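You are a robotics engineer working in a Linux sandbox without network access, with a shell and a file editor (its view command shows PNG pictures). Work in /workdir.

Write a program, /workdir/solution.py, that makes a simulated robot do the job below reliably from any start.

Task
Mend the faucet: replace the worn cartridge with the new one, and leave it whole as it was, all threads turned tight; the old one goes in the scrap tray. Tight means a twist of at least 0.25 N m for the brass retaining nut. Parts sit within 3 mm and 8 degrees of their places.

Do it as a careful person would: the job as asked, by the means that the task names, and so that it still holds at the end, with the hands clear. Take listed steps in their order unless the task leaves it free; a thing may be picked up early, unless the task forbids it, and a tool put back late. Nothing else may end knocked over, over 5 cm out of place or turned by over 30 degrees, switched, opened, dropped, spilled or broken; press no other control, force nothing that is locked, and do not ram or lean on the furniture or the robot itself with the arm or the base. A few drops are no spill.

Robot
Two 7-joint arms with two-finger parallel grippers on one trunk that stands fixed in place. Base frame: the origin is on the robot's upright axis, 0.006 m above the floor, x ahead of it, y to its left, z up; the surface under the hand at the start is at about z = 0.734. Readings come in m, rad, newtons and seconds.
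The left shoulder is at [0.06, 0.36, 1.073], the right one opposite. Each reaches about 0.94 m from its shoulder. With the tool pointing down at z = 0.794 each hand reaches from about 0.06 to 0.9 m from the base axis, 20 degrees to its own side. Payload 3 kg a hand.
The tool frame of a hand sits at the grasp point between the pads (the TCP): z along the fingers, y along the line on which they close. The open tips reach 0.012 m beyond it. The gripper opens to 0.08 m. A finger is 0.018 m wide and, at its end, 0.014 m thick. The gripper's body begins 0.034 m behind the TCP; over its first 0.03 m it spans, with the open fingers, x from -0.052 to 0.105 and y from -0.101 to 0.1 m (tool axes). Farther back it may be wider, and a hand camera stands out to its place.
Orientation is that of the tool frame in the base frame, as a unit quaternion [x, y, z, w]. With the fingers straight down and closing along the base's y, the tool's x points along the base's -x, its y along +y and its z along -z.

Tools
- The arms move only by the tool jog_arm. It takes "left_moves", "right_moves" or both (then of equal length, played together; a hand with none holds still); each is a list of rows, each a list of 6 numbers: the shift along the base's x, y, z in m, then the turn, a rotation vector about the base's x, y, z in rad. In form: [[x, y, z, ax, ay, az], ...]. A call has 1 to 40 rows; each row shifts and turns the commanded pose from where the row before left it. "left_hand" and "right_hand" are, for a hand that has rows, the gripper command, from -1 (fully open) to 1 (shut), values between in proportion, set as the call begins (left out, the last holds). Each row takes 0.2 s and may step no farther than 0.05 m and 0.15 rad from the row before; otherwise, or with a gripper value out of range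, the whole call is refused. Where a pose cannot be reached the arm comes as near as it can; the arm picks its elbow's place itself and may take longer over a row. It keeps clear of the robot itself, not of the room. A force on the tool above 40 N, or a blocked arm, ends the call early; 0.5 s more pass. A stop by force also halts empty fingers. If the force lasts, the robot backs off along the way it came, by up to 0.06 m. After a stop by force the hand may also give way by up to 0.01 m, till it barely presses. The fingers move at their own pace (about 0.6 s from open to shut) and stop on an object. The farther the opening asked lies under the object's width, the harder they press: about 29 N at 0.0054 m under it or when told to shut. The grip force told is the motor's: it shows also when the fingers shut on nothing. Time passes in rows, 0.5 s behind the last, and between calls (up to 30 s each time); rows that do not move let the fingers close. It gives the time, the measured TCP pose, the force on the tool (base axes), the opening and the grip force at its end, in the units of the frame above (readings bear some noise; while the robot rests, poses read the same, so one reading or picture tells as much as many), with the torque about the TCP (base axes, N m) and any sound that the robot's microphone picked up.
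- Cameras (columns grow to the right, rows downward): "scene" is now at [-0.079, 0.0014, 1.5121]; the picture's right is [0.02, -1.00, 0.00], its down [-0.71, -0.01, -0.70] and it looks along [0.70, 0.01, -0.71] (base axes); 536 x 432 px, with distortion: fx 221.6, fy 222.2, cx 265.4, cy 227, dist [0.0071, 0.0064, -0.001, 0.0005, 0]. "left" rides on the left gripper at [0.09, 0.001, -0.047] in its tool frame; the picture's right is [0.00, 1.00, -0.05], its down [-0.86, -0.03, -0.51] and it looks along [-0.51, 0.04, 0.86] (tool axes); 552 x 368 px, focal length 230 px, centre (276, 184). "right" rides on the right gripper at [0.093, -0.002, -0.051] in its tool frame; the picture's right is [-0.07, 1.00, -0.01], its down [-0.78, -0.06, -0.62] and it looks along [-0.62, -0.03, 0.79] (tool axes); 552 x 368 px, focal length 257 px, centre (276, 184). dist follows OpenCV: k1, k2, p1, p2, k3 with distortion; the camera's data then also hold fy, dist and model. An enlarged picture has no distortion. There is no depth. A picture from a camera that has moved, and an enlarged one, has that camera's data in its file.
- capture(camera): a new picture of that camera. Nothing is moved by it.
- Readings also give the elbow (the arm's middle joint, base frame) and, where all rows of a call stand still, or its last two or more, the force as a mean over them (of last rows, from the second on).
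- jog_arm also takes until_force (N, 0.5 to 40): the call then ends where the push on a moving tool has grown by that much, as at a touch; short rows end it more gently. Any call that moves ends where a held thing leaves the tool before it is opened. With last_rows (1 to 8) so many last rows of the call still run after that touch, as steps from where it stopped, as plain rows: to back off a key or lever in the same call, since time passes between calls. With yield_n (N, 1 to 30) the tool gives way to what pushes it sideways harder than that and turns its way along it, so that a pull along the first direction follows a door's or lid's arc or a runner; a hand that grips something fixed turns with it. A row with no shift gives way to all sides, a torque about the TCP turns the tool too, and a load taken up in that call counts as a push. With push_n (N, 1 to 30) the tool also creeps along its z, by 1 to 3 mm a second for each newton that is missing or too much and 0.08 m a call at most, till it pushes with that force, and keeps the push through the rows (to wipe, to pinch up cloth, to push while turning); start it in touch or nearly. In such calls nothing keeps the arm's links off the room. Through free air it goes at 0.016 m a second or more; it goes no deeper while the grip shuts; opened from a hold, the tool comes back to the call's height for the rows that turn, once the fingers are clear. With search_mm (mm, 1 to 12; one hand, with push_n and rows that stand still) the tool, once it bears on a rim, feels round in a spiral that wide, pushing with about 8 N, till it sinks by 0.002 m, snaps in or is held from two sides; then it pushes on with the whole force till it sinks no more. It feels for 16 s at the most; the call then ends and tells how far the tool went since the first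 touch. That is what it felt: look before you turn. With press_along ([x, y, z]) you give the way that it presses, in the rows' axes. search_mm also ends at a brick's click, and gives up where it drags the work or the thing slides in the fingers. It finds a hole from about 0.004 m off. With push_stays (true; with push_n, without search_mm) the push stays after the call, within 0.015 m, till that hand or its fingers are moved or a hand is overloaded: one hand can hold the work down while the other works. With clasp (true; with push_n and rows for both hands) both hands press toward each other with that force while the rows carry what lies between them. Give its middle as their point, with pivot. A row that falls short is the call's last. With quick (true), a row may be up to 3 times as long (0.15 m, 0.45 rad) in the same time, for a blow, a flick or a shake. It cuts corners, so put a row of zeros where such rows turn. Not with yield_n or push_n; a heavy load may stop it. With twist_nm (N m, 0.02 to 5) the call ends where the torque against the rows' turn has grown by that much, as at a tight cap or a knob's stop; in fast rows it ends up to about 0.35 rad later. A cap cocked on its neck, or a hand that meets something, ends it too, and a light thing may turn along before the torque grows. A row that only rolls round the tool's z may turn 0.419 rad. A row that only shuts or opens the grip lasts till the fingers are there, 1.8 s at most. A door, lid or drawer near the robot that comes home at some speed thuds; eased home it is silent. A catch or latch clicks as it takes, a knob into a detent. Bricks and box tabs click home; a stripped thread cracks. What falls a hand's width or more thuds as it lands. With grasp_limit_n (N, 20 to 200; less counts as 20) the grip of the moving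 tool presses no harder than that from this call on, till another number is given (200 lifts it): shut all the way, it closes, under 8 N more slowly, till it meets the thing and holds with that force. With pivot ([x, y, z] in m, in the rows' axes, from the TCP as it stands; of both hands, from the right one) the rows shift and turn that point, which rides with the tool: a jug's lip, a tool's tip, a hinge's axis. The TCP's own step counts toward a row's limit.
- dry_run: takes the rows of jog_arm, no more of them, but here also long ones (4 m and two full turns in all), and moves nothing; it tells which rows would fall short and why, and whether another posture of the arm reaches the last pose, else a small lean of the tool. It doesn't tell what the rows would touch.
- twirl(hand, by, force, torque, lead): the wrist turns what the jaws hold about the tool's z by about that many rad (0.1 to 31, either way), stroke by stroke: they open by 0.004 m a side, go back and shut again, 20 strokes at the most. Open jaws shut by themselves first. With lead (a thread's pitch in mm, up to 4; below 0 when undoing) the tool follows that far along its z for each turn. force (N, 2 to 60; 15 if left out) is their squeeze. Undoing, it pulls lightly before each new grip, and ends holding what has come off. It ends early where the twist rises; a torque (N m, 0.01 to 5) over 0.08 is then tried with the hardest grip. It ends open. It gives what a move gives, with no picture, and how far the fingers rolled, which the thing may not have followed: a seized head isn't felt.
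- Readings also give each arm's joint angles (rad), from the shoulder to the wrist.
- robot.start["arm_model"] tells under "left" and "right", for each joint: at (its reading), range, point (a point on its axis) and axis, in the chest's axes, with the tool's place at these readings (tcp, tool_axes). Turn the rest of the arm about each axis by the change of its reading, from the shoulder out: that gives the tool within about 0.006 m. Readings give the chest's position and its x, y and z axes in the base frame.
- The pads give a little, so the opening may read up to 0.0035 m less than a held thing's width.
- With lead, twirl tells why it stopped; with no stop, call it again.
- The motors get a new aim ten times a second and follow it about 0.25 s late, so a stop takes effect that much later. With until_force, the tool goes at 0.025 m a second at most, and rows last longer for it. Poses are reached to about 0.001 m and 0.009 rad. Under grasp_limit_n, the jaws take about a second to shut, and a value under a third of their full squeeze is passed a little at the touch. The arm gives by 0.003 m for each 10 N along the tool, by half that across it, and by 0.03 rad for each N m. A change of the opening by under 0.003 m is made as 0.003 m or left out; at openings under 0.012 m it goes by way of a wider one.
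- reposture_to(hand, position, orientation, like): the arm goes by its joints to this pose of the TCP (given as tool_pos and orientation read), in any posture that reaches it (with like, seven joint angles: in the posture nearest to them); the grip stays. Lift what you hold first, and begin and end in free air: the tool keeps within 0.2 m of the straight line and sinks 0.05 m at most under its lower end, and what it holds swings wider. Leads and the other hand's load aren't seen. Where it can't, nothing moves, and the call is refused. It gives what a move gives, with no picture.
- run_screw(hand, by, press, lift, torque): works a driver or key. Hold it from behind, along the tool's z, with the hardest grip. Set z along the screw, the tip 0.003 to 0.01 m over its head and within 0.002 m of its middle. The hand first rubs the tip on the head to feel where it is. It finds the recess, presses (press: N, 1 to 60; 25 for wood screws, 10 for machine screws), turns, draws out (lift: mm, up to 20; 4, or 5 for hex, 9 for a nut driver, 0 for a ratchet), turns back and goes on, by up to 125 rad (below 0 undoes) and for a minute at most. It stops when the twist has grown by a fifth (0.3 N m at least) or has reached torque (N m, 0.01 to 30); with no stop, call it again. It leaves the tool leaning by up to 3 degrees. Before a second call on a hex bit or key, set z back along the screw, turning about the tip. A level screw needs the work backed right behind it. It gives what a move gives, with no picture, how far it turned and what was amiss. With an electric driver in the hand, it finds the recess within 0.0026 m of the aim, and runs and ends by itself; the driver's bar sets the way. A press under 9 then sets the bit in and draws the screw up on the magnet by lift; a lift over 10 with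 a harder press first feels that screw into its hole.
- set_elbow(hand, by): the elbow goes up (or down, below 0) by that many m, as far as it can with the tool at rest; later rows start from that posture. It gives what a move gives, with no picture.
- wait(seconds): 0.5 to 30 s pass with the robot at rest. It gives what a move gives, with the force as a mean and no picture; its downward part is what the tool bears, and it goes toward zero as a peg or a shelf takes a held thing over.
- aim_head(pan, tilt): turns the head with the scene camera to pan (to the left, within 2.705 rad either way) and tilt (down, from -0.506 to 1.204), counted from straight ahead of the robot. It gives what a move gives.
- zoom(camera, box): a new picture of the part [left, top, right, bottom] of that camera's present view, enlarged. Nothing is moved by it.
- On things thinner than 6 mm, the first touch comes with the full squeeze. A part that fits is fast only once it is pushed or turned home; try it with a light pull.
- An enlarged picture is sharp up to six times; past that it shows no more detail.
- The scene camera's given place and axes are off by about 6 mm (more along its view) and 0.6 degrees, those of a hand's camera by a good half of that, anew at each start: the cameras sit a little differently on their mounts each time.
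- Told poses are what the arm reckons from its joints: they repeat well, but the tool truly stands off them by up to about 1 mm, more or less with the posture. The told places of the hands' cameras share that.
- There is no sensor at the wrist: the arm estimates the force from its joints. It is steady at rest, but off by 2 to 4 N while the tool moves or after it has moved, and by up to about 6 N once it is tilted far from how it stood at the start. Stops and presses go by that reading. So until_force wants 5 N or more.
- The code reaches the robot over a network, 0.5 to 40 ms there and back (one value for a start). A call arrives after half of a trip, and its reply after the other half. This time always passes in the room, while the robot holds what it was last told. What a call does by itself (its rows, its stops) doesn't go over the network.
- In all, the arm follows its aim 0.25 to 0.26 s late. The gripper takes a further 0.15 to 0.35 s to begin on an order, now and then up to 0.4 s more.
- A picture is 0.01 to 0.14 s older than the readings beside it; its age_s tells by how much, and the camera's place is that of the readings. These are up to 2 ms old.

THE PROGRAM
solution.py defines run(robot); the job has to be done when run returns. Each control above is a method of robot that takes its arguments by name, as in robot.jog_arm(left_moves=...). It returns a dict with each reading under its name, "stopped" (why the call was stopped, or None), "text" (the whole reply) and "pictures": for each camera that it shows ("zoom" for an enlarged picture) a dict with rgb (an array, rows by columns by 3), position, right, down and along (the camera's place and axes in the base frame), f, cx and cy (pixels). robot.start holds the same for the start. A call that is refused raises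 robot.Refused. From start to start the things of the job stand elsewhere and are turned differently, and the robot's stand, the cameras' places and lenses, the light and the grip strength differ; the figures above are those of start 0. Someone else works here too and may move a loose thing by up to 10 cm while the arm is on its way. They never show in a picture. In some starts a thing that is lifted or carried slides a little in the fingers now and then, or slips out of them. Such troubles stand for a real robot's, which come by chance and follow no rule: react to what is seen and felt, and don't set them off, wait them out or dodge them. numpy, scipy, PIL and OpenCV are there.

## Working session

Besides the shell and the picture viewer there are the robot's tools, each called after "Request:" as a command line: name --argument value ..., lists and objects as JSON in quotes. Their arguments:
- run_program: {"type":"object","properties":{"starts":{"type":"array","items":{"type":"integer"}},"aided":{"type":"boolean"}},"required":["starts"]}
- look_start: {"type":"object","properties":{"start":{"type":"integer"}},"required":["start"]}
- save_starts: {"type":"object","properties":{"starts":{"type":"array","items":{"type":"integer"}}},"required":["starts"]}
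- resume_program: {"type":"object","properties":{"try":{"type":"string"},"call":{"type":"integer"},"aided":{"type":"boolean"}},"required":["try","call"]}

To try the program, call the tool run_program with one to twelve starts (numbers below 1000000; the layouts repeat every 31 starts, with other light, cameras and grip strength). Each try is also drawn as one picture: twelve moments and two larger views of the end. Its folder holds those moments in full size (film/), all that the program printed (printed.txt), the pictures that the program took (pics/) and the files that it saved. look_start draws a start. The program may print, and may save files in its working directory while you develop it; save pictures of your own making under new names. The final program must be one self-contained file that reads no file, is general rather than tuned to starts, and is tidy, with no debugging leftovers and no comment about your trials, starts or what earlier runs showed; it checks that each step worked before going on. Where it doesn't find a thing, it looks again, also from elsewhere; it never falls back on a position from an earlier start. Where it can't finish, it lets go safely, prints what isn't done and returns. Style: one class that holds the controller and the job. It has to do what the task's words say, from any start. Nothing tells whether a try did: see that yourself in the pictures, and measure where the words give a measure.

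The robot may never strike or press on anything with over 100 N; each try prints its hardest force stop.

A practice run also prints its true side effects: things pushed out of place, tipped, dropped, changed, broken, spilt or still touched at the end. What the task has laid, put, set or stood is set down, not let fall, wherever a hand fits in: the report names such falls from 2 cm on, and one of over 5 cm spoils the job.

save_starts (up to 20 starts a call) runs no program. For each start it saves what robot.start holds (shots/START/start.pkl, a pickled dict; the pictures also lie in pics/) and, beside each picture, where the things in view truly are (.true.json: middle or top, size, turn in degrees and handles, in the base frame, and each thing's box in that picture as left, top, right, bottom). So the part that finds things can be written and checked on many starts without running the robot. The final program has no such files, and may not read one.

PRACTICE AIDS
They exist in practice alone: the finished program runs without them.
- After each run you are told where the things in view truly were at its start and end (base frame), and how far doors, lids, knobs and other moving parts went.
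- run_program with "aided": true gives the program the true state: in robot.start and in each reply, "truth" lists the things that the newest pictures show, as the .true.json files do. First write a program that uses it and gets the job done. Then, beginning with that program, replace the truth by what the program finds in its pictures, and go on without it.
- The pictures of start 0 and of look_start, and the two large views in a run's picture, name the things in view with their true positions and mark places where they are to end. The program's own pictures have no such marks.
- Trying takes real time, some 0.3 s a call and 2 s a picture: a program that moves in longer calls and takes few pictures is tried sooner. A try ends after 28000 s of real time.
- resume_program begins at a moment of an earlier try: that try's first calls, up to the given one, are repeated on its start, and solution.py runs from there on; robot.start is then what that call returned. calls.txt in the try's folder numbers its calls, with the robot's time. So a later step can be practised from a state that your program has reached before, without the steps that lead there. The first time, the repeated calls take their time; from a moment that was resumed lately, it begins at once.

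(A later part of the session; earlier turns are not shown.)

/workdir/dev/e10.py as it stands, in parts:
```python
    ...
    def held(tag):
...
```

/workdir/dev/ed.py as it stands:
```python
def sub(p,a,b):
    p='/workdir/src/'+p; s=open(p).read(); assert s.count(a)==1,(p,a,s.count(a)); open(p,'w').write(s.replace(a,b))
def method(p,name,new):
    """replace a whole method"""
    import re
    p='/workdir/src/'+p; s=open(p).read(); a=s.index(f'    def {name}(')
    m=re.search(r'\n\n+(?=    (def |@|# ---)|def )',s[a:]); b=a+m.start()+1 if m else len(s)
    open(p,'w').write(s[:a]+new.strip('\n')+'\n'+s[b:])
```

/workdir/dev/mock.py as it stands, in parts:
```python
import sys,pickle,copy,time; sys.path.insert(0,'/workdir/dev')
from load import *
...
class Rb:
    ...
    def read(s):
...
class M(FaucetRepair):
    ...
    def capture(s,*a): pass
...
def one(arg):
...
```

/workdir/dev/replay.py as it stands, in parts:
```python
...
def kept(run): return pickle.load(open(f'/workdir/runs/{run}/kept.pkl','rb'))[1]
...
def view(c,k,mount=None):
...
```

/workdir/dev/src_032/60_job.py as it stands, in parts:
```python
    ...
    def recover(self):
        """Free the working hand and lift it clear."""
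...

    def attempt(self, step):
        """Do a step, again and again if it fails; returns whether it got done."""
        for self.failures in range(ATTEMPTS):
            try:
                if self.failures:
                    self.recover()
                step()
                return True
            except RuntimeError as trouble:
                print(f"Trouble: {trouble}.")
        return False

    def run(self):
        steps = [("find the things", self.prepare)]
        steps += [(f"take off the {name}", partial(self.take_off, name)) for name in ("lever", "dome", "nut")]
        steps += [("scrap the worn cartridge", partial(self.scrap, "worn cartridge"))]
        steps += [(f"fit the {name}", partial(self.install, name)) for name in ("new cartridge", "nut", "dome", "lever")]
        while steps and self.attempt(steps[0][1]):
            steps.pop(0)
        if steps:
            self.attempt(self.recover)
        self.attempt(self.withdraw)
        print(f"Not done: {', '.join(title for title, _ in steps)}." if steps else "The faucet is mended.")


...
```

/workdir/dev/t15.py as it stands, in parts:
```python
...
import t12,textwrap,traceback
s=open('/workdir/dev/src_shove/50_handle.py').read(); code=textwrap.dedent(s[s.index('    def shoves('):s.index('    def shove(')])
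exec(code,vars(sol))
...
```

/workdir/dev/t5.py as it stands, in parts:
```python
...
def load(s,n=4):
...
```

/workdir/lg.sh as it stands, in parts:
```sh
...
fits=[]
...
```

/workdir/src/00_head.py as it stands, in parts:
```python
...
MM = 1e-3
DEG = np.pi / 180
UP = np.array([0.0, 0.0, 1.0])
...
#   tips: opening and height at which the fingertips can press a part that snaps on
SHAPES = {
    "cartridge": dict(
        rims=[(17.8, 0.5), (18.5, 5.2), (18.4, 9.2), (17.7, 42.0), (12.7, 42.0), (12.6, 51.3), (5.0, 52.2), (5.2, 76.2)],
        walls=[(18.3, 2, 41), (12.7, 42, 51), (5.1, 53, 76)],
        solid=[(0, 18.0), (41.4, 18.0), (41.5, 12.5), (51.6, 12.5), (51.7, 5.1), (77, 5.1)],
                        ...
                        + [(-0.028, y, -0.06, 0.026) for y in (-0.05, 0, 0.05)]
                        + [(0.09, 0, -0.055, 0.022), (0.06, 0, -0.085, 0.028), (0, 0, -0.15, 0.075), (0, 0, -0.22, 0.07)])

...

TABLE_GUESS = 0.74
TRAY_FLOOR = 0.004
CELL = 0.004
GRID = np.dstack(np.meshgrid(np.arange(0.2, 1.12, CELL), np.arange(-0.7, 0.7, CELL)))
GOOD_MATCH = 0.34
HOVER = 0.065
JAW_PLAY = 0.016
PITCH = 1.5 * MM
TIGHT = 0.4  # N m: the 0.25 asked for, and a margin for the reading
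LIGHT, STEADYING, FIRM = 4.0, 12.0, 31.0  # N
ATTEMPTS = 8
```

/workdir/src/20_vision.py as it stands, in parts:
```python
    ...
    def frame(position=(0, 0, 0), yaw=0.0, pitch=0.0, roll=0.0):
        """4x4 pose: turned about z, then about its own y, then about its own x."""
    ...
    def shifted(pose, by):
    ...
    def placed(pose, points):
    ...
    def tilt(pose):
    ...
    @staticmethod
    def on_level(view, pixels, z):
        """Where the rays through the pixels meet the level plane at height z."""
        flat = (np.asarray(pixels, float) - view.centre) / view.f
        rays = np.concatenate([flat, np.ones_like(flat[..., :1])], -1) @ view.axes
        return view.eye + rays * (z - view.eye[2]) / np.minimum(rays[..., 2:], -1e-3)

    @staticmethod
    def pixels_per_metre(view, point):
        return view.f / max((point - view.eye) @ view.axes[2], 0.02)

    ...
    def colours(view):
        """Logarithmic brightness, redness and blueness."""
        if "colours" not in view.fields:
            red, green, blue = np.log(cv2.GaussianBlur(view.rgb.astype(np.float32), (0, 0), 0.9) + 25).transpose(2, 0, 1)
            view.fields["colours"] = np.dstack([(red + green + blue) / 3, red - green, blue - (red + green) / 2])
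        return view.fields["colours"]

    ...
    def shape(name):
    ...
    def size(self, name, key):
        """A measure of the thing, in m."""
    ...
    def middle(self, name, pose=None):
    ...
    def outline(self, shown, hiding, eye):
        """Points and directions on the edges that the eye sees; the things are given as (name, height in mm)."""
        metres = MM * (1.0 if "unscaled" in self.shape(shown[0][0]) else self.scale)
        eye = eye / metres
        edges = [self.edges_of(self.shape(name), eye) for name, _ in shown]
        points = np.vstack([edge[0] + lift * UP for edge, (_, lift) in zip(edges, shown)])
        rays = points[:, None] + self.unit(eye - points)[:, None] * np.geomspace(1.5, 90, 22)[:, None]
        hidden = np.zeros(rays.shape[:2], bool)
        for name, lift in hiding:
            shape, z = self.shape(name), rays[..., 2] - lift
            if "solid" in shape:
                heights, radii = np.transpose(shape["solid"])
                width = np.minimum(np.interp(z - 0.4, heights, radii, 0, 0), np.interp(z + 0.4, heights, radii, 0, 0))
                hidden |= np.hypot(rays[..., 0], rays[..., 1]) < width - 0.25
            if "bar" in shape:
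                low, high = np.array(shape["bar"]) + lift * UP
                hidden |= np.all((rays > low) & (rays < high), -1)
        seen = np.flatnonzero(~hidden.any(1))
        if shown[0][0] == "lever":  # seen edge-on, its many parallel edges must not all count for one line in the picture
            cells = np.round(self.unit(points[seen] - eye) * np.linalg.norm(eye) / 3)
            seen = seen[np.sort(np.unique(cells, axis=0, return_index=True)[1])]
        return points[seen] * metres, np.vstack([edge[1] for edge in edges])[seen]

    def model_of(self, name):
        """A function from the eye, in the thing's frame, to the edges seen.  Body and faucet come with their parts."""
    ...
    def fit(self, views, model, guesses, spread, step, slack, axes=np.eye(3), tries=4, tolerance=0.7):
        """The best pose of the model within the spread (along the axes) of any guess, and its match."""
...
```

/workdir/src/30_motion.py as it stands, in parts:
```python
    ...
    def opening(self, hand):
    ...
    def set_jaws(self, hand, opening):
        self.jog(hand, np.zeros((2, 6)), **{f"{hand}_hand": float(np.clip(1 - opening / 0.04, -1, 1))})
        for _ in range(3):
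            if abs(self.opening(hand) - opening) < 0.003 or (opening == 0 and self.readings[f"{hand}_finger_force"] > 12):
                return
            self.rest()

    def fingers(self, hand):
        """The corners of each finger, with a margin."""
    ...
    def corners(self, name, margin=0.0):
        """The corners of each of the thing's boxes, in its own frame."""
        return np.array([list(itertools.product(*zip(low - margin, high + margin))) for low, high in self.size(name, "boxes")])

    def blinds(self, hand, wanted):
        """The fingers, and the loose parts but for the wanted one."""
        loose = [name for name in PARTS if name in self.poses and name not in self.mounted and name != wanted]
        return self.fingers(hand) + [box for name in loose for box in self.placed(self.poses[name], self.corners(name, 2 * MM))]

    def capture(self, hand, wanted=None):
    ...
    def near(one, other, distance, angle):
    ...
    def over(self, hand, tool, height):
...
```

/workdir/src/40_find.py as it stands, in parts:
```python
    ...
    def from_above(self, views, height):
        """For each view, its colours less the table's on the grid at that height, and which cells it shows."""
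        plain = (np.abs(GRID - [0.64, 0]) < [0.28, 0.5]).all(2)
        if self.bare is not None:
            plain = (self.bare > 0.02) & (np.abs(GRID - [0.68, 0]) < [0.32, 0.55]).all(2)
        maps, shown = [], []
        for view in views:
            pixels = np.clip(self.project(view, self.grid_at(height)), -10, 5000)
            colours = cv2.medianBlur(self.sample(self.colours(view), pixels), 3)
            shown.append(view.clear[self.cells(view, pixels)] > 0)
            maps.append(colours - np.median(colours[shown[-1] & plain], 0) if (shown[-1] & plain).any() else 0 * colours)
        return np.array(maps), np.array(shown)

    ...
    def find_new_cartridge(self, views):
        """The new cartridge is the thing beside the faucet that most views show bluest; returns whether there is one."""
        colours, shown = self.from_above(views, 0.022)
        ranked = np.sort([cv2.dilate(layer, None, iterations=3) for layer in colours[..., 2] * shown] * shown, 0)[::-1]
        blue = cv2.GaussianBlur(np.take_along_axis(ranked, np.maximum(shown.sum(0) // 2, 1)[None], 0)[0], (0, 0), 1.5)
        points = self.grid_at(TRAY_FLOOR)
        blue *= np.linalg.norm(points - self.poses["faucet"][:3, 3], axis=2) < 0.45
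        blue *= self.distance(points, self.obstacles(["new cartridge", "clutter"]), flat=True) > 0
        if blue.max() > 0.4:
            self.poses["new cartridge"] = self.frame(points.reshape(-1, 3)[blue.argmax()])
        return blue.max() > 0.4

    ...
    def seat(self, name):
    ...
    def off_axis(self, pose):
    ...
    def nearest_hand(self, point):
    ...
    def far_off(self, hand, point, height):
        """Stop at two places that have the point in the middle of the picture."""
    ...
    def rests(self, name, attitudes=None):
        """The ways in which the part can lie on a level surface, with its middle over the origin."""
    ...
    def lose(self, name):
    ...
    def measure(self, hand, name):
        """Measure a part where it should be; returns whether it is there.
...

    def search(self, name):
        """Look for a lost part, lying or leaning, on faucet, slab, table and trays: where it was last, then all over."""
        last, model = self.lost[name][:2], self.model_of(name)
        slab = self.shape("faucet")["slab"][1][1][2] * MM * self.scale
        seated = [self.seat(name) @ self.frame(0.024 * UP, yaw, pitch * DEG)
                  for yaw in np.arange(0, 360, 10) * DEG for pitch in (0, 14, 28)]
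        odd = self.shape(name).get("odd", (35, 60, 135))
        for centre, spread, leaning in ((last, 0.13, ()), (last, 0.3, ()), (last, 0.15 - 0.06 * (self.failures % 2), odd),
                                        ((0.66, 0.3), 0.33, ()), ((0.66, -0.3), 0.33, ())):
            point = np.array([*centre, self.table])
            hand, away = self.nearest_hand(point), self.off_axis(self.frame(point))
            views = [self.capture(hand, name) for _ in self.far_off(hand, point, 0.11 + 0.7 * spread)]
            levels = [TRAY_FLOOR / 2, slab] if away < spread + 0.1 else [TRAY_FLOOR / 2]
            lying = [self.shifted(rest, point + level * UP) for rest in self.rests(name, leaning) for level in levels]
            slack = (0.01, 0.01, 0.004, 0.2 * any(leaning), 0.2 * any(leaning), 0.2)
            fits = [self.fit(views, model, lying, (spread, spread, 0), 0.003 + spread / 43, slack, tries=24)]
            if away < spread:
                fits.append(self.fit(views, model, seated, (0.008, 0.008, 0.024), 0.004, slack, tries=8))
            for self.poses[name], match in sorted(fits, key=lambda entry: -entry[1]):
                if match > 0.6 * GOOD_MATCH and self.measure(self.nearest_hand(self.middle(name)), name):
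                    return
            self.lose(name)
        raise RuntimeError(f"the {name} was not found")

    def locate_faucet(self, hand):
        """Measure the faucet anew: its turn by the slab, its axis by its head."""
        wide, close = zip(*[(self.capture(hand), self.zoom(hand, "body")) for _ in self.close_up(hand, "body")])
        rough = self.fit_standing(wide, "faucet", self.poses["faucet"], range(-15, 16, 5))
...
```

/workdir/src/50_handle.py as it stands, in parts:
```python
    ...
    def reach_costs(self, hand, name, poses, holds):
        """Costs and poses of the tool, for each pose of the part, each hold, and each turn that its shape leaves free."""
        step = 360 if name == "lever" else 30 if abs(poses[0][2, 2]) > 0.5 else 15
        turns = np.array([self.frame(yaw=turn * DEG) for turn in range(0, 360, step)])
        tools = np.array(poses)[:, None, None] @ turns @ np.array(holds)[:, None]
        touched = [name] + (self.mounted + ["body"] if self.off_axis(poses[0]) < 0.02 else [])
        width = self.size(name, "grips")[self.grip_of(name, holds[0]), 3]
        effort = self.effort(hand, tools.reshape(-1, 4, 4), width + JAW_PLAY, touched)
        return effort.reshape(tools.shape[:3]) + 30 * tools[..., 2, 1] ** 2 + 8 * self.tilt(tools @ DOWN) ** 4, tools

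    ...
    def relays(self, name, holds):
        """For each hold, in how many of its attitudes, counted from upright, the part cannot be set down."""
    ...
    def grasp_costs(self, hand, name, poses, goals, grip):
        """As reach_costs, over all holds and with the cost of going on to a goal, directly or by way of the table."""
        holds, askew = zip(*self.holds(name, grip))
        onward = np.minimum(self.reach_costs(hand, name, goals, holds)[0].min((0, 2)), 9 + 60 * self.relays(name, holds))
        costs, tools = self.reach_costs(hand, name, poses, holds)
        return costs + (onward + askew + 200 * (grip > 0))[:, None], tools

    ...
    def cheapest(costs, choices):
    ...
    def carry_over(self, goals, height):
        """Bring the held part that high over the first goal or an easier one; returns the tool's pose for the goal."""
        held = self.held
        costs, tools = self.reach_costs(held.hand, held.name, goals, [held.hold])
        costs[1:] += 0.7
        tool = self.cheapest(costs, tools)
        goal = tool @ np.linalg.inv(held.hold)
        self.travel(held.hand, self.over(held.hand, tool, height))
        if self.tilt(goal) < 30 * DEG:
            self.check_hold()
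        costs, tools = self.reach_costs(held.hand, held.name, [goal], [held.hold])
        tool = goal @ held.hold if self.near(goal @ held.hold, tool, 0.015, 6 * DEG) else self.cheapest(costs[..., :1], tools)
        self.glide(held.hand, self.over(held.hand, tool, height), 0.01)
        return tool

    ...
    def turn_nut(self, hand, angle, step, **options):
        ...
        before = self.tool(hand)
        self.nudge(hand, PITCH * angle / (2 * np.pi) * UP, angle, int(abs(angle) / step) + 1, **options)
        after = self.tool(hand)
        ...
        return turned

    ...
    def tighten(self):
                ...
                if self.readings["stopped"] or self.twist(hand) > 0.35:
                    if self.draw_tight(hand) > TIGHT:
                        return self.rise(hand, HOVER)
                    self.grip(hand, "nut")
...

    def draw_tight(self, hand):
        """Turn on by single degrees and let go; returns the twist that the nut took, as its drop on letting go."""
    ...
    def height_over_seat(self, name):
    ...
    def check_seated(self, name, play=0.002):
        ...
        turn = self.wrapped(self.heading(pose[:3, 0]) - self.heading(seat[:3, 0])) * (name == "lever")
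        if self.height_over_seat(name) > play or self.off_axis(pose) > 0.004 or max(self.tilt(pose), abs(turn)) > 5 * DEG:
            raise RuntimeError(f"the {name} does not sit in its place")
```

```bash
cd /workdir && cat > /tmp/e.py <<'EOF'
import sys,re; sys.path.insert(0,'/workdir/dev')
from ed import *
H,V,Mo,F,Ha,J='00_head.py','20_vision.py','30_motion.py','40_find.py','50_handle.py','60_job.py'
p='/workdir/src/'+H; s=open(p).read(); a=s.index('#   rims:'); b=s.index('SHAPES = {')
s=s[:a]+'''#   rims: (radius, z) of round edges, or of polygons with that many corners
#   dots: (y, radius, z) of round marks
#   walls: (radius, from z, to z) of cylinders
#   lines: chains of straight edges
#   solid, bar: the (z, radius) profile and the box that hide edges
#   boxes, slab: opposite corners of what the hands keep clear of; the slab is turned against the spout
#   sight: (x, z, radius) of what a close view shows
#   grips: (x, z, unscaled addition to z, width) where the jaws take it; all but the first are for a fallen part
#   ways: for each grip, the degrees by which the jaws may be turned round z, and the least by which they lean
#   attitudes, odd, stands: pitches (and rolls) in degrees at which it mostly rests, seldom rests, can be set down
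#   seat: height of its foot on the faucet
#   entry, resists: heights over the seat at which the close fit begins, and at which it takes force
#   tips: opening and height at which the fingertips can press a part that snaps on
'''+s[b:]; open(p,'w').write(s)
sub(H,'(12.7, 42.0), (12.6, 51.3), (5.0','(12.7, 42.0), (12.6, 51.3),\n              (5.0')
sub(H,'(0.06, 0, -0.085, 0.028), (0, 0, -0.15','(0.06, 0, -0.085, 0.028)]\n                        + [(0, 0, -0.15')
sub(H,'''TABLE_GUESS = 0.74
TRAY_FLOOR = 0.004
CELL = 0.004
''','''TABLE_GUESS = 0.74  # only for the first look; the height is measured
TRAY_FLOOR = 0.004
CELL = 0.004  # of the grid on which the table is mapped
''')
sub(H,'''GOOD_MATCH = 0.34
HOVER = 0.065
JAW_PLAY = 0.016
PITCH = 1.5 * MM
''','''GOOD_MATCH = 0.34
HOVER = 0.065
JAW_PLAY = 0.016
THREAD_PITCH = 1.5 * MM
''')
sub(Ha,'hand, PITCH *','hand, THREAD_PITCH *')
p='/workdir/src/'+V; s=open(p).read(); a=s.index('    def on_level'); b=s.index('    def pixels_per_metre'); open(p,'w').write(s[:a]+s[b:])
sub(V,'''            red, green, blue = np.log(cv2.GaussianBlur(view.rgb.astype(np.float32), (0, 0), 0.9) + 25).transpose(2, 0, 1)
''','''            smooth = cv2.GaussianBlur(view.rgb.astype(np.float32), (0, 0), 0.9)
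            red, green, blue = np.log(smooth + 25).transpose(2, 0, 1)
''')
sub(V,'# seen edge-on, its many parallel edges must not all count for one line in the picture','# of its many parallel edges, those that coincide in the picture count once')
sub(Mo,'''            if abs(self.opening(hand) - opening) < 0.003 or (opening == 0 and self.readings[f"{hand}_finger_force"] > 12):
''','''            gripping = opening == 0 and self.readings[f"{hand}_finger_force"] > 12
            if gripping or abs(self.opening(hand) - opening) < 0.003:
''')
sub(Mo,'high + margin))) for low, high in self.size(name, "boxes")])','high + margin)))\n                         for low, high in self.size(name, "boxes")])')
sub(Mo,'''        return self.fingers(hand) + [box for name in loose for box in self.placed(self.poses[name], self.corners(name, 2 * MM))]
''','''        boxes = [box for name in loose for box in self.placed(self.poses[name], self.corners(name, 2 * MM))]
        return self.fingers(hand) + boxes
''')
sub(F,'''            maps.append(colours - np.median(colours[shown[-1] & plain], 0) if (shown[-1] & plain).any() else 0 * colours)
''','''            wood = colours[shown[-1] & plain]
            maps.append(colours - np.median(wood, 0) if len(wood) else np.zeros_like(colours))
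''')
sub(F,'bluest; returns whether there is one.','bluest.')
method(F,'search','''
    def search(self, name):
        """Look for a lost part on faucet, slab, table and trays: where it was last, leaning too, then all over."""
        last, model = self.lost[name][:2], self.model_of(name)
        slab = self.shape("faucet")["slab"][1][1][2] * MM * self.scale
        seated = [self.seat(name) @ self.frame(0.024 * UP, yaw, pitch * DEG)
                  for yaw in np.arange(0, 360, 10) * DEG for pitch in (0, 14, 28)]
        looks = [(last, 0.13, ()), (last, 0.3, ()),
                 (last, (0.15, 0.09)[self.failures % 2], self.shape(name).get("odd", (35, 60, 135))),
                 ((0.66, 0.3), 0.33, ()), ((0.66, -0.3), 0.33, ())]
        for centre, spread, leaning in looks:
            point = np.array([*centre, self.table])
            hand, away = self.nearest_hand(point), self.off_axis(self.frame(point))
            views = [self.capture(hand, name) for _ in self.far_off(hand, point, 0.11 + 0.7 * spread)]
            levels = [TRAY_FLOOR / 2, slab] if away < spread + 0.1 else [TRAY_FLOOR / 2]
            lying = [self.shifted(rest, point + level * UP) for rest in self.rests(name, leaning) for level in levels]
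            slack = (0.01, 0.01, 0.004, 0.2 * any(leaning), 0.2 * any(leaning), 0.2)
            fits = [self.fit(views, model, lying, (spread, spread, 0), 0.003 + spread / 43, slack, tries=24)]
            if away < spread:
                fits.append(self.fit(views, model, seated, (0.008, 0.008, 0.024), 0.004, slack, tries=8))
            for pose, match in sorted(fits, key=lambda entry: -entry[1]):
                self.poses[name] = pose
                if match > 0.6 * GOOD_MATCH and self.measure(self.nearest_hand(self.middle(name)), name):
                    return
            self.lose(name)
        raise RuntimeError(f"the {name} was not found")
''')
sub(Ha,'each hold, and each turn that its shape leaves free.','each hold, and each turn that its shape allows.')
sub(Ha,'''        onward = np.minimum(self.reach_costs(hand, name, goals, holds)[0].min((0, 2)), 9 + 60 * self.relays(name, holds))
''','''        direct = self.reach_costs(hand, name, goals, holds)[0].min((0, 2))
        onward = np.minimum(direct, 9 + 60 * self.relays(name, holds))
''')
sub(Ha,'''        costs, tools = self.reach_costs(held.hand, held.name, [goal], [held.hold])
        tool = goal @ held.hold if self.near(goal @ held.hold, tool, 0.015, 6 * DEG) else self.cheapest(costs[..., :1], tools)
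''','''        if self.near(goal @ held.hold, tool, 0.015, 6 * DEG):
            tool = goal @ held.hold
        else:
            costs, tools = self.reach_costs(held.hand, held.name, [goal], [held.hold])
            tool = self.cheapest(costs[..., :1], tools)
''')
sub(Ha,'''        if self.height_over_seat(name) > play or self.off_axis(pose) > 0.004 or max(self.tilt(pose), abs(turn)) > 5 * DEG:
''','''        askew = max(self.tilt(pose), abs(turn)) > 5 * DEG
        if askew or self.height_over_seat(name) > play or self.off_axis(pose) > 0.004:
''')
method(J,'attempt','''
    def attempt(self, step):
        """Do a step, again and again if it fails; returns whether it got done."""
        for failures in range(ATTEMPTS):
            self.failures = failures
            try:
                if failures:
                    self.recover()
                step()
                return True
            except (RuntimeError, ValueError, LookupError, cv2.error) as trouble:
                print(f"Trouble: {trouble}.")
        return False
''')
sub(J,'''partial(self.install, name)) for name in''','''partial(self.install, name))
                  for name in''')
EOF
python /tmp/e.py; ./mk.sh; awk 'length>120{print FILENAME":"FNR": "$0}' src/*.py; OMP_NUM_THREADS=1 python dev/mock.py 11,12,0,1,2 > /tmp/mock.txt; grep -c " OK " /tmp/mock.txt; grep -E "LIMIT|Not done" /tmp/mock.txt | cut -c1-250; grep -E "^[0-9]+/[012] " /tmp/mock.txt | grep Trouble | cut -c1-250
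```

```text
1455 solution.py
77
5/11 [90] new:l20 ->0.69,0.53 new:l50 [180] nut:l30 ->0.68,0.60 nut:l50 [180] dome:l60 ->0.69,0.49 dome:l50 [(7, 90)] Trouble: the hand has no room or no reach there. Not done: fit the lever. t371 cpu6 span0.703 far0.16
0/12 [90] new:r42 [180] nut:r40 ->0.48,0.20 nut:r60 ->0.70,-0.38 nut:r50 [90] dome:l40 [(7, -90)] Trouble: the hand has no room or no reach there. Not done: fit the lever. t357 cpu6 span0.689 far0.17
12/12 [90] new:l10 ->0.66,0.16 new:l50 [90] nut:r33 ->0.70,-0.56 nut:r0 [180] dome:r30 ->0.50,-0.63 dome:r50 [(7, 90)] Trouble: the hand has no room or no reach there. Not done: fit the lever. t360 cpu6 span0.709 far0.33
```

```bash
cd /workdir && for d in runs/032_start*; do r=$(basename $d); echo -n "$r: "; ./lg.sh $r | awk '/^> (install|take_off|scrap)/{w=$3} /heard/{sub(/.*heard: /,""); printf "%s%s ", w, $0}' | tr -d "[]'"; echo; done; cp -r src dev/src_035; cmp <(cat src/[0-9]*.py) solution.py && echo clean
```

```text
032_start155: leverpop domepop domesnap leversnap 
032_start156: leverpop domepop domesnap leversnap 
032_start157: leverpop domepop domesnap leversnap 
032_start159: leverpop domepop nutthud, stopped in row 6 (left hand): the held thing left the tool domesnap leversnap 
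032_start160: leverpop domepop domesnap leversnap 
032_start162: leverpop domepop domesnap leversnap 
032_start163: leverpop domepop domesnap 
032_start165: leverpop domepop domesnap leversnap 
032_start167: leverpop domepop domesnap leversnap 
032_start168: leverpop domepop domesnap leversnap 
032_start169: leverpop domepop domesnap leversnap 
032_start170: leverpop domepop domesnap leversnap 
clean
```

```bash
cd /workdir && python - <<'EOF'
import cv2,numpy as np,pickle
t,k=pickle.load(open('/workdir/runs/032_start159/kept.pkl','rb'))
z=[x for x in k if x['kind']=='zoom' and x['args'][0]=='new cartridge']
b=[x for x in k if x['kind']=='zoom' and x['args'][0]=='body' and not x['mounted']]
ims=[cv2.resize(np.array(x['picture']['rgb']),(660,440),interpolation=cv2.INTER_AREA)[:,110:-110] for x in [z[0],z[2],z[3],z[-3],z[-2],z[-1],b[0],b[1]]]
cv2.imwrite('/workdir/pics/m.png',np.vstack([np.hstack(ims[:4]),np.hstack(ims[4:])])[...,::-1])
EOF
```

```text
(no output)
```

View /workdir/pics/m.png

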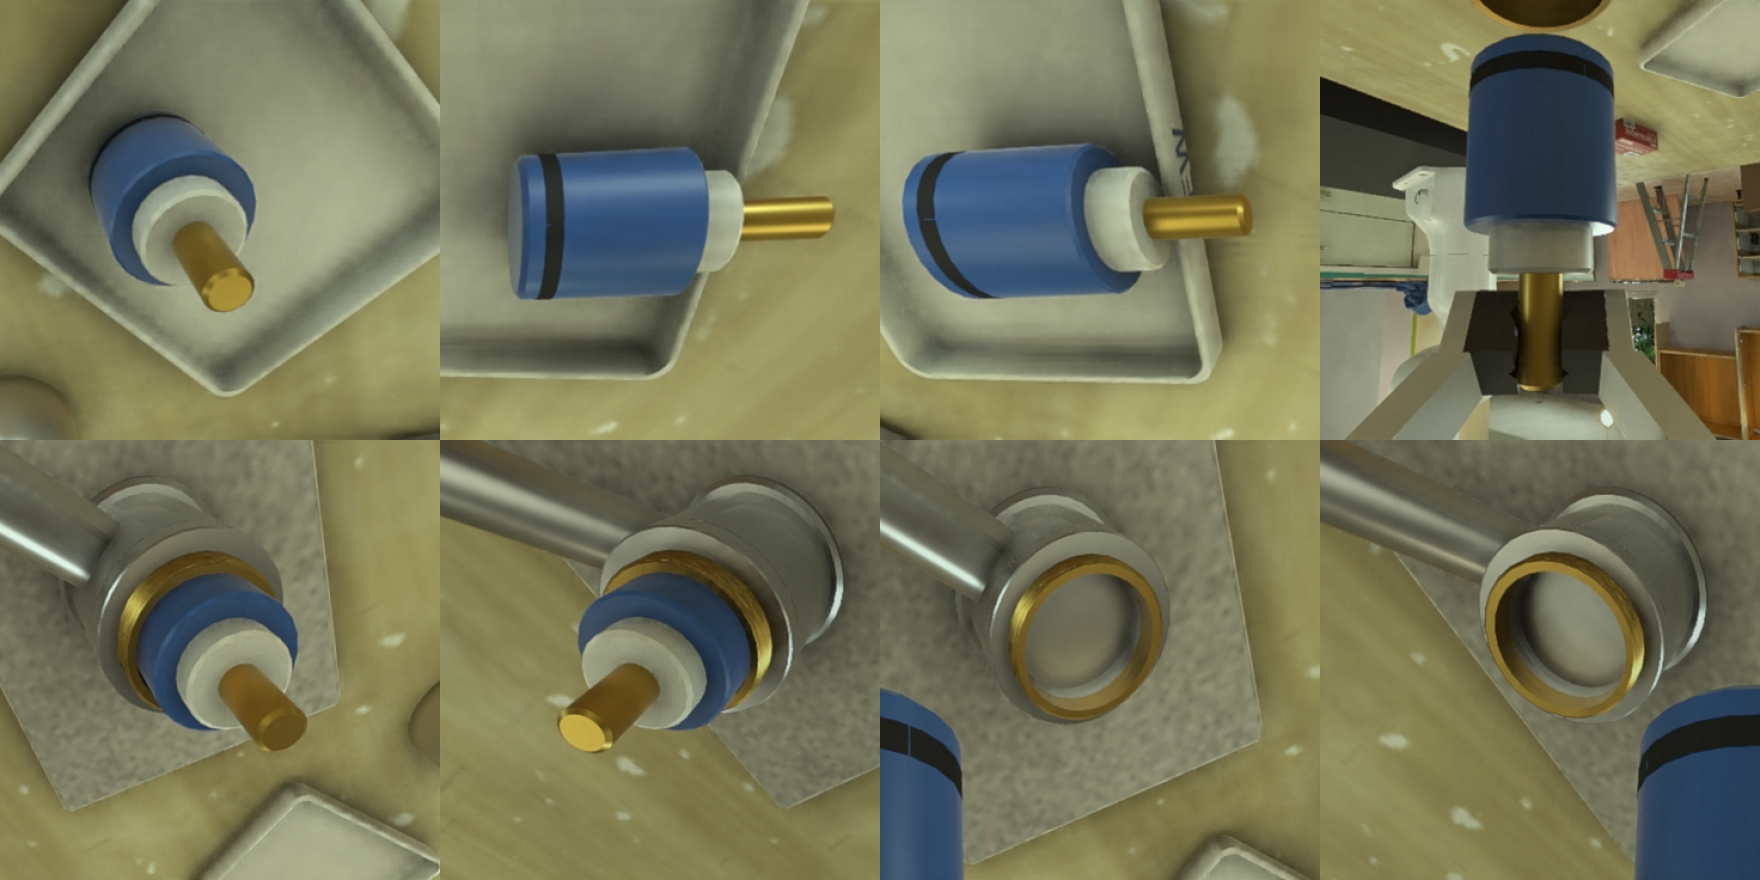

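```bash
cd /workdir && python - <<'EOF'
import sys; sys.path.insert(0,'/workdir/dev')
from ed import *
sub('50_handle.py','''                    if self.draw_tight(hand) > TIGHT:
''','''                    twist = self.draw_tight(hand)
                    if twist > TIGHT:
                        print(f"The nut is tight at {twist:.2f} N m.")
''')
EOF
./mk.sh; cp src/* dev/src_035/
```

```text
1457 solution.py
```

Request:
run_program --starts '[16,17,18,19,20,21,22,23,24,25,26,27]'

```text
start 16: the program ran to its end; ended at 799 s after 569 calls; force stops 0; side effects: none; picture: runs/035_start16/film.png
truly, at the start (base frame, m): kitchen faucet middle [0.654, -0.021, 0.795], turned -75.0 degrees; new cartridge middle [0.688, -0.237, 0.779], turned 67.0 degrees; dome cover middle [0.676, -0.037, 0.854], turned -75.0 degrees; faucet lever middle [0.65, -0.014, 0.893], turned -75.0 degrees; scrap tray top [0.585, 0.203, 0.742], turned -55.0 degrees; scrap tray middle [0.585, 0.203, 0.756], turned -55.0 degrees; white parts tray middle [0.662, -0.238, 0.746], turned -114.0 degrees; red bumper box middle [0.498, -0.409, 0.75], turned -68.0 degrees
truly, at the end (base frame, m): kitchen faucet middle [0.655, -0.022, 0.795], turned -75.0 degrees; new cartridge middle [0.677, -0.037, 0.86], turned 89.0 degrees; dome cover middle [0.676, -0.037, 0.854], turned -55.0 degrees; faucet lever middle [0.65, -0.014, 0.893], turned -75.0 degrees; worn cartridge middle [0.585, 0.203, 0.779], turned -9.0 degrees; scrap tray top [0.585, 0.203, 0.742], turned -55.0 degrees; red bumper box middle [0.498, -0.409, 0.75], turned -68.0 degrees
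The nut is tight at 0.72 N m.
The faucet is mended.

start 17: the program ran to its end; ended at 799 s after 580 calls; force stops 0; side effects: none; picture: runs/035_start17/film.png
truly, at the start (base frame, m): kitchen faucet middle [0.511, 0.004, 0.802], turned -91.0 degrees; new cartridge middle [0.56, -0.245, 0.787], turned -47.0 degrees; dome cover middle [0.527, -0.016, 0.858], turned -91.0 degrees; faucet lever middle [0.508, 0.012, 0.896], turned -91.0 degrees; scrap tray top [0.558, 0.26, 0.751], turned -60.0 degrees; scrap tray middle [0.558, 0.26, 0.763], turned -60.0 degrees; white parts tray middle [0.554, -0.26, 0.756], turned -87.0 degrees
truly, at the end (base frame, m): kitchen faucet middle [0.51, 0.003, 0.802], turned -91.0 degrees; new cartridge middle [0.525, -0.017, 0.865], turned -11.0 degrees; dome cover middle [0.526, -0.017, 0.858], turned -87.0 degrees; faucet lever middle [0.507, 0.011, 0.896], turned -90.0 degrees; worn cartridge middle [0.541, 0.249, 0.787], turned -151.0 degrees; scrap tray top [0.558, 0.26, 0.751], turned -60.0 degrees; red bumper box middle [0.399, -0.372, 0.759], turned -76.0 degrees
The nut is tight at 0.69 N m.
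The faucet is mended.

start 18: the program ran to its end; ended at 940 s after 660 calls; force stops 0; side effects: none; picture: runs/035_start18/film.png
truly, at the start (base frame, m): kitchen faucet middle [0.764, 0.125, 0.799], turned 111.0 degrees; new cartridge middle [0.69, 0.372, 0.783], turned 122.0 degrees; dome cover middle [0.741, 0.139, 0.858], turned 111.0 degrees; faucet lever middle [0.769, 0.118, 0.898], turned 111.0 degrees; scrap tray top [0.855, -0.083, 0.745], turned 97.0 degrees; faucet leaflet middle [0.506, 0.08, 0.874], turned 105.0 degrees
truly, at the end (base frame, m): kitchen faucet middle [0.763, 0.126, 0.799], turned 111.0 degrees; new cartridge middle [0.741, 0.139, 0.865], turned 80.0 degrees; dome cover middle [0.74, 0.139, 0.858], turned -164.0 degrees; faucet lever middle [0.769, 0.119, 0.898], turned 112.0 degrees; worn cartridge middle [0.837, -0.113, 0.783], turned 115.0 degrees; scrap tray top [0.855, -0.083, 0.745], turned 97.0 degrees
Trouble: the nut slipped out of the fingers.
Trouble: the new cartridge slipped out of the fingers.
The nut is tight at 0.56 N m.
Trouble: the fingers did not close on the dome.
Trouble: the dome is not where it should be.
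The faucet is mended.

start 19: the program ran to its end; ended at 760 s after 545 calls; force stops 0; side effects: none; picture: runs/035_start19/film.png
truly, at the start (base frame, m): kitchen faucet middle [0.781, 0.004, 0.805], turned 92.0 degrees; new cartridge middle [0.719, 0.235, 0.789], turned -153.0 degrees; dome cover middle [0.763, 0.024, 0.865], turned 92.0 degrees; faucet lever middle [0.784, -0.004, 0.904], turned 92.0 degrees; scrap tray top [0.72, -0.272, 0.751], turned 77.0 degrees; faucet leaflet middle [0.445, -0.025, 0.88], turned 100.0 degrees; white parts tray middle [0.734, 0.238, 0.756], turned 103.0 degrees; scrap tray middle [0.72, -0.272, 0.764], turned 77.0 degrees
truly, at the end (base frame, m): kitchen faucet middle [0.781, 0.004, 0.805], turned 92.0 degrees; new cartridge middle [0.764, 0.024, 0.872], turned -147.0 degrees; dome cover middle [0.763, 0.024, 0.865], turned 129.0 degrees; faucet lever middle [0.784, -0.004, 0.904], turned 92.0 degrees; worn cartridge middle [0.719, -0.272, 0.789], turned 81.0 degrees; scrap tray top [0.72, -0.272, 0.751], turned 77.0 degrees
The nut is tight at 0.74 N m.
The faucet is mended.

start 20: the program ran to its end; ended at 765 s after 571 calls; force stops 0; side effects: none; picture: runs/035_start20/film.png
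truly, at the start (base frame, m): kitchen faucet middle [0.646, 0.005, 0.793], turned -86.0 degrees; new cartridge middle [0.704, -0.235, 0.777], turned 173.0 degrees; dome cover middle [0.665, -0.015, 0.852], turned -86.0 degrees; faucet lever middle [0.643, 0.013, 0.892], turned -86.0 degrees; scrap tray top [0.619, 0.242, 0.739], turned -75.0 degrees; scrap tray middle [0.619, 0.242, 0.752], turned -75.0 degrees
truly, at the end (base frame, m): kitchen faucet middle [0.647, 0.005, 0.793], turned -87.0 degrees; new cartridge middle [0.665, -0.014, 0.859], turned -178.0 degrees; brass retaining nut middle [0.665, -0.015, 0.85], turned 162.0 degrees; dome cover middle [0.665, -0.015, 0.852], turned -77.0 degrees; faucet lever middle [0.643, 0.013, 0.892], turned -85.0 degrees; worn cartridge middle [0.62, 0.242, 0.777], turned -71.0 degrees; scrap tray top [0.619, 0.242, 0.739], turned -75.0 degrees; red bumper box middle [0.596, -0.411, 0.747], turned -64.0 degrees
The nut is tight at 0.61 N m.
The faucet is mended.

start 21: the program ran to its end; ended at 1067 s after 721 calls; force stops 0; side effects: none; picture: runs/035_start21/film.png
truly, at the start (base frame, m): kitchen faucet middle [0.774, 0.096, 0.795], turned 93.0 degrees; new cartridge middle [0.837, 0.338, 0.78], turned 147.0 degrees; dome cover middle [0.757, 0.114, 0.851], turned 93.0 degrees; faucet lever middle [0.777, 0.088, 0.888], turned 93.0 degrees; scrap tray top [0.928, -0.144, 0.745], turned 96.0 degrees; faucet leaflet middle [0.526, 0.11, 0.874], turned 94.0 degrees
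truly, at the end (base frame, m): kitchen faucet middle [0.773, 0.096, 0.795], turned 94.0 degrees; new cartridge middle [0.756, 0.114, 0.857], turned 157.0 degrees; dome cover middle [0.756, 0.114, 0.851], turned 72.0 degrees; faucet lever middle [0.776, 0.088, 0.888], turned 94.0 degrees; worn cartridge middle [0.907, -0.186, 0.78], turned -102.0 degrees; scrap tray top [0.928, -0.144, 0.745], turned 96.0 degrees
Trouble: the worn cartridge slipped out of the fingers.
Trouble: the worn cartridge was not found.
Trouble: the hand has no room or no reach there.
The nut is tight at 0.67 N m.
The faucet is mended.

start 22: the program ran to its end; ended at 818 s after 576 calls; force stops 0; side effects: none; picture: runs/035_start22/film.png
truly, at the start (base frame, m): kitchen faucet middle [0.774, 0.037, 0.795], turned 114.0 degrees; new cartridge middle [0.79, 0.284, 0.778], turned -41.0 degrees; dome cover middle [0.75, 0.049, 0.854], turned 114.0 degrees; faucet lever middle [0.779, 0.03, 0.894], turned 114.0 degrees; scrap tray top [0.848, -0.181, 0.741], turned 89.0 degrees; faucet leaflet middle [0.512, 0.062, 0.87], turned 93.0 degrees
truly, at the end (base frame, m): kitchen faucet middle [0.774, 0.037, 0.795], turned 114.0 degrees; new cartridge middle [0.75, 0.049, 0.861], turned -43.0 degrees; dome cover middle [0.75, 0.049, 0.854], turned -74.0 degrees; faucet lever middle [0.779, 0.03, 0.894], turned 114.0 degrees; worn cartridge middle [0.848, -0.18, 0.779], turned 56.0 degrees; scrap tray top [0.848, -0.181, 0.741], turned 89.0 degrees
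Trouble: the dome slipped out of the fingers.
The nut is tight at 0.59 N m.
The faucet is mended.

start 23: the program ran to its end; ended at 822 s after 595 calls; force stops 0; side effects: none; picture: runs/035_start23/film.png
truly, at the start (base frame, m): kitchen faucet middle [0.658, 0.003, 0.789], turned -90.0 degrees; new cartridge middle [0.603, -0.244, 0.773], turned 138.0 degrees; dome cover middle [0.675, -0.017, 0.846], turned -90.0 degrees; faucet lever middle [0.656, 0.011, 0.883], turned -90.0 degrees; scrap tray top [0.608, 0.241, 0.737], turned -89.0 degrees; white parts tray middle [0.624, -0.263, 0.742], turned -77.0 degrees; red bumper box middle [0.509, -0.414, 0.745], turned -72.0 degrees; scrap tray middle [0.608, 0.241, 0.751], turned -89.0 degrees
truly, at the end (base frame, m): kitchen faucet middle [0.659, 0.003, 0.789], turned -90.0 degrees; new cartridge middle [0.675, -0.017, 0.852], turned 144.0 degrees; brass retaining nut middle [0.675, -0.017, 0.843], turned -59.0 degrees; dome cover middle [0.675, -0.017, 0.845], turned -84.0 degrees; faucet lever middle [0.656, 0.011, 0.883], turned -89.0 degrees; worn cartridge middle [0.61, 0.242, 0.773], turned -60.0 degrees; scrap tray top [0.608, 0.241, 0.737], turned -89.0 degrees; red bumper box middle [0.509, -0.414, 0.745], turned -72.0 degrees
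Trouble: the new cartridge slipped out of the fingers.
The nut is tight at 0.52 N m.
The faucet is mended.

start 24: the program ran to its end; ended at 753 s after 538 calls; force stops 0; side effects: none; picture: runs/035_start24/film.png
truly, at the start (base frame, m): kitchen faucet middle [0.671, -0.042, 0.794], turned -61.0 degrees; new cartridge middle [0.687, -0.249, 0.779], turned 136.0 degrees; dome cover middle [0.694, -0.051, 0.849], turned -61.0 degrees; faucet lever middle [0.665, -0.036, 0.885], turned -61.0 degrees; scrap tray top [0.595, 0.208, 0.745], turned -94.0 degrees; scrap tray middle [0.595, 0.208, 0.76], turned -94.0 degrees; red bumper box middle [0.557, -0.428, 0.754], turned -68.0 degrees
truly, at the end (base frame, m): kitchen faucet middle [0.671, -0.042, 0.794], turned -62.0 degrees; new cartridge middle [0.694, -0.051, 0.855], turned 142.0 degrees; dome cover middle [0.694, -0.051, 0.849], turned -58.0 degrees; faucet lever middle [0.665, -0.037, 0.885], turned -61.0 degrees; worn cartridge middle [0.596, 0.208, 0.78], turned -67.0 degrees; scrap tray top [0.595, 0.208, 0.745], turned -94.0 degrees; red bumper box middle [0.557, -0.428, 0.754], turned -68.0 degrees
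The nut is tight at 0.54 N m.
The faucet is mended.

start 25: the program ran to its end; ended at 742 s after 541 calls; force stops 0; side effects: none; picture: runs/035_start25/film.png
truly, at the start (base frame, m): kitchen faucet middle [0.709, 0.014, 0.8], turned -93.0 degrees; new cartridge middle [0.615, -0.21, 0.784], turned 135.0 degrees; dome cover middle [0.725, -0.008, 0.861], turned -93.0 degrees; faucet lever middle [0.707, 0.022, 0.901], turned -93.0 degrees; scrap tray top [0.665, 0.24, 0.745], turned -88.0 degrees; scrap tray middle [0.665, 0.24, 0.759], turned -88.0 degrees; white parts tray middle [0.615, -0.19, 0.75], turned -119.0 degrees
truly, at the end (base frame, m): kitchen faucet middle [0.709, 0.014, 0.8], turned -93.0 degrees; new cartridge middle [0.726, -0.008, 0.868], turned 139.0 degrees; brass retaining nut middle [0.726, -0.008, 0.858], turned 58.0 degrees; dome cover middle [0.726, -0.008, 0.861], turned -92.0 degrees; faucet lever middle [0.707, 0.022, 0.901], turned -93.0 degrees; worn cartridge middle [0.664, 0.238, 0.784], turned -121.0 degrees; scrap tray top [0.665, 0.24, 0.745], turned -88.0 degrees
The nut is tight at 0.74 N m.
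The faucet is mended.

start 26: the program ran to its end; ended at 712 s after 522 calls; force stops 0; side effects: none; picture: runs/035_start26/film.png
truly, at the start (base frame, m): kitchen faucet middle [0.572, -0.048, 0.794], turned -101.0 degrees; new cartridge middle [0.725, -0.263, 0.778], turned 153.0 degrees; dome cover middle [0.584, -0.07, 0.849], turned -101.0 degrees; faucet lever middle [0.572, -0.04, 0.886], turned -101.0 degrees; scrap tray top [0.592, 0.231, 0.743], turned -94.0 degrees; red bumper box middle [0.533, -0.464, 0.752], turned -49.0 degrees; white parts tray middle [0.708, -0.255, 0.748], turned -55.0 degrees; scrap tray middle [0.592, 0.231, 0.756], turned -94.0 degrees
truly, at the end (base frame, m): kitchen faucet middle [0.573, -0.048, 0.794], turned -101.0 degrees; new cartridge middle [0.585, -0.07, 0.855], turned 178.0 degrees; dome cover middle [0.585, -0.07, 0.849], turned -109.0 degrees; faucet lever middle [0.572, -0.04, 0.886], turned -101.0 degrees; worn cartridge middle [0.591, 0.199, 0.778], turned -72.0 degrees; scrap tray top [0.592, 0.231, 0.743], turned -94.0 degrees; red bumper box middle [0.533, -0.464, 0.752], turned -49.0 degrees
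The nut is tight at 0.59 N m.
The faucet is mended.

start 27: the program ran to its end; ended at 764 s after 542 calls; force stops 0; side effects: none; picture: runs/035_start27/film.png
truly, at the start (base frame, m): kitchen faucet middle [0.682, -0.077, 0.802], turned 72.0 degrees; new cartridge middle [0.776, 0.13, 0.786], turned -85.0 degrees; dome cover middle [0.673, -0.053, 0.859], turned 72.0 degrees; faucet lever middle [0.682, -0.085, 0.897], turned 72.0 degrees; scrap tray top [0.709, -0.325, 0.75], turned 78.0 degrees; scrap tray middle [0.709, -0.325, 0.764], turned 78.0 degrees; white parts tray middle [0.785, 0.122, 0.755], turned 69.0 degrees; faucet leaflet middle [0.433, -0.096, 0.879], turned 90.0 degrees; red bumper box middle [0.932, 0.259, 0.76], turned 99.0 degrees
truly, at the end (base frame, m): kitchen faucet middle [0.683, -0.077, 0.802], turned 73.0 degrees; new cartridge middle [0.674, -0.053, 0.866], turned -98.0 degrees; dome cover middle [0.673, -0.053, 0.859], turned 92.0 degrees; faucet lever middle [0.68, -0.086, 0.897], turned 69.0 degrees; worn cartridge middle [0.709, -0.324, 0.786], turned 61.0 degrees; scrap tray top [0.709, -0.325, 0.75], turned 78.0 degrees
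The nut is tight at 0.64 N m.
The faucet is mended.
```

```bash
cd /workdir; ls runs/035_start21/film; ls runs/035_start21/pics | grep png | tr '\n' ' ' | sed 's/.png//g' | cut -c1-1800; python -c "
import cv2;print(cv2.imread('runs/035_start21/film.png').shape)"
```

```text
00_0s.png
01_56s.png
02_81s.png
03_129s.png
04_180s.png
05_249s.png
06_317s.png
07_464s.png
08_656s.png
09_861s.png
10_959s.png
11_1067s.png
000_left 000_right 000_scene 006_left 009_left 015_right 019_right 023_zoom 027_zoom 030_zoom 034_zoom 037_zoom 041_zoom 046_zoom 049_zoom 056_zoom 060_zoom 063_zoom 067_zoom 070_zoom 074_zoom 077_zoom 081_zoom 085_zoom 088_zoom 106_zoom 121_zoom 125_zoom 140_zoom 154_zoom 157_zoom 220_zoom 237_zoom 240_zoom 259_left 262_left 265_zoom 268_zoom 272_left 275_left 278_zoom 281_zoom 285_left 288_left 291_zoom 294_zoom 298_zoom 301_zoom 304_left 307_left 311_zoom 314_zoom 320_zoom 323_zoom 327_right 330_right 335_left 338_left 342_zoom 345_zoom 348_left 351_left 355_zoom 358_zoom 363_zoom 366_zoom 379_right 382_right 386_zoom 399_zoom 402_zoom 416_right 419_right 422_zoom 439_zoom 442_zoom 445_right 448_right 453_zoom 456_zoom 470_left 471_zoom 474_left 475_zoom 478_zoom 507_zoom 510_zoom 513_zoom 516_zoom 530_left 531_zoom 534_left 535_zoom 538_zoom 553_zoom 556_zoom 652_zoom 655_zoom 659_zoom 663_zoom 677_left 678_zoom 681_left 682_zoom 685_zoom 715_zoom 719_zoom 722_zoom 725_zoom 736_left 737_zoom 740_left 741_zoom 744_zoom 768_zoom 771_zoom 
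(1000, 1280, 3)
```

View /workdir/runs/035_start21/film.png

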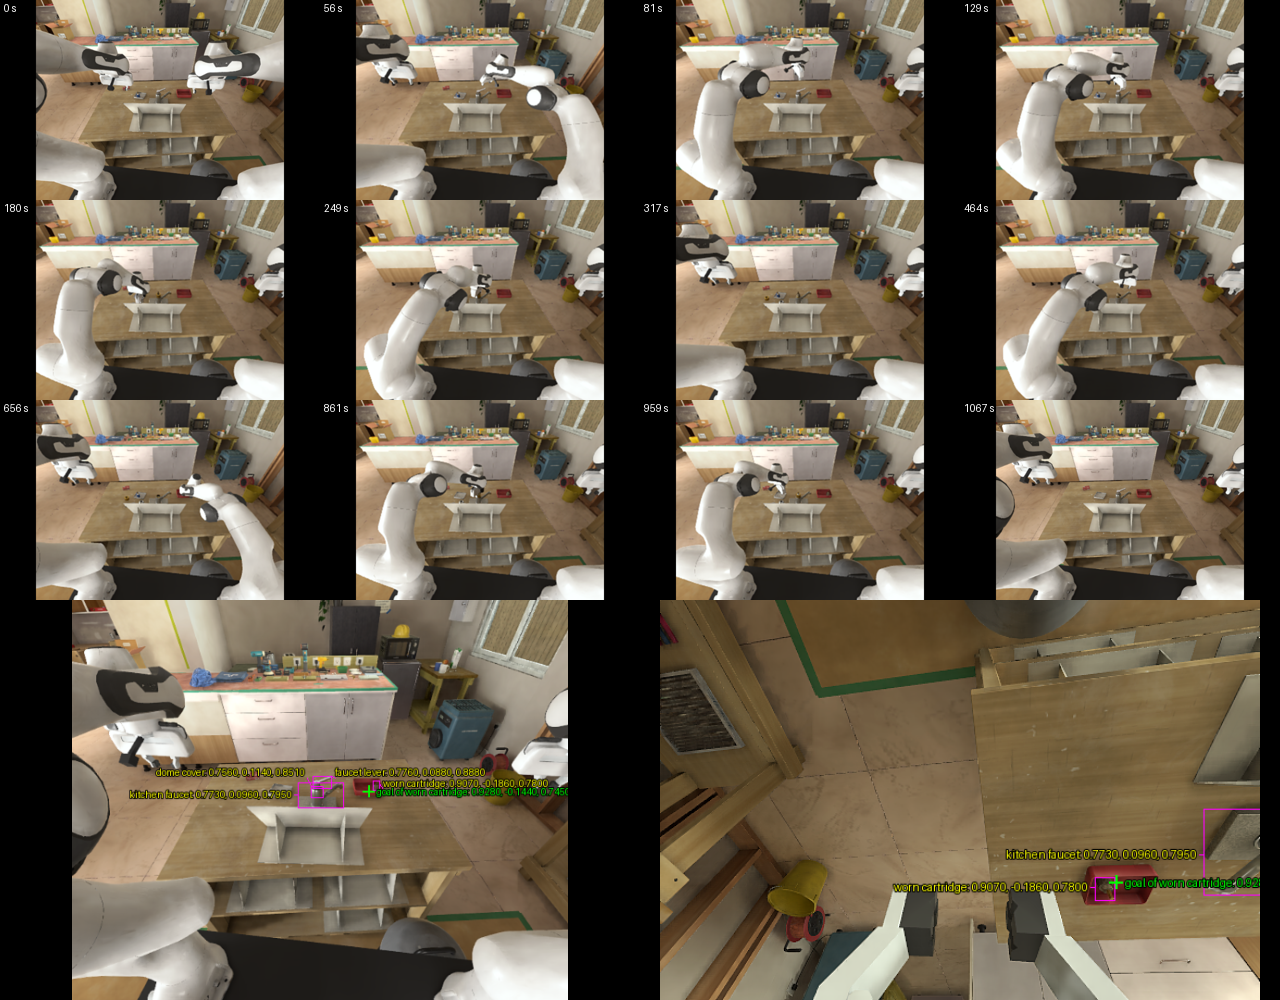

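```bash
cd /workdir && python - <<'EOF'
import cv2,glob,numpy as np
ims=[]
for s in range(16,28):
    f=sorted(glob.glob(f'runs/035_start{s}/pics/*_zoom.png'))[-1]
    im=cv2.resize(cv2.imread(f),(270,180),interpolation=cv2.INTER_AREA); cv2.putText(im,str(s),(4,16),0,0.6,(0,255,255),2); ims.append(im)
cv2.imwrite('pics/m.png',np.vstack([np.hstack(ims[i:i+4]) for i in (0,4,8)]))
ims=[]
for n in '259_left 262_left 265_zoom 278_zoom 291_zoom 298_zoom 335_left 342_zoom 348_left 355_zoom 358_zoom 366_zoom'.split():
    im=cv2.resize(cv2.imread(f'runs/035_start21/pics/{n}.png'),(390,260),interpolation=cv2.INTER_AREA); cv2.putText(im,n,(4,16),0,0.6,(0,255,255),2); ims.append(im)
cv2.imwrite('pics/m2.png',np.vstack([np.hstack(ims[i:i+4]) for i in (0,4,8)]))
EOF
```

```text
(no output)
```

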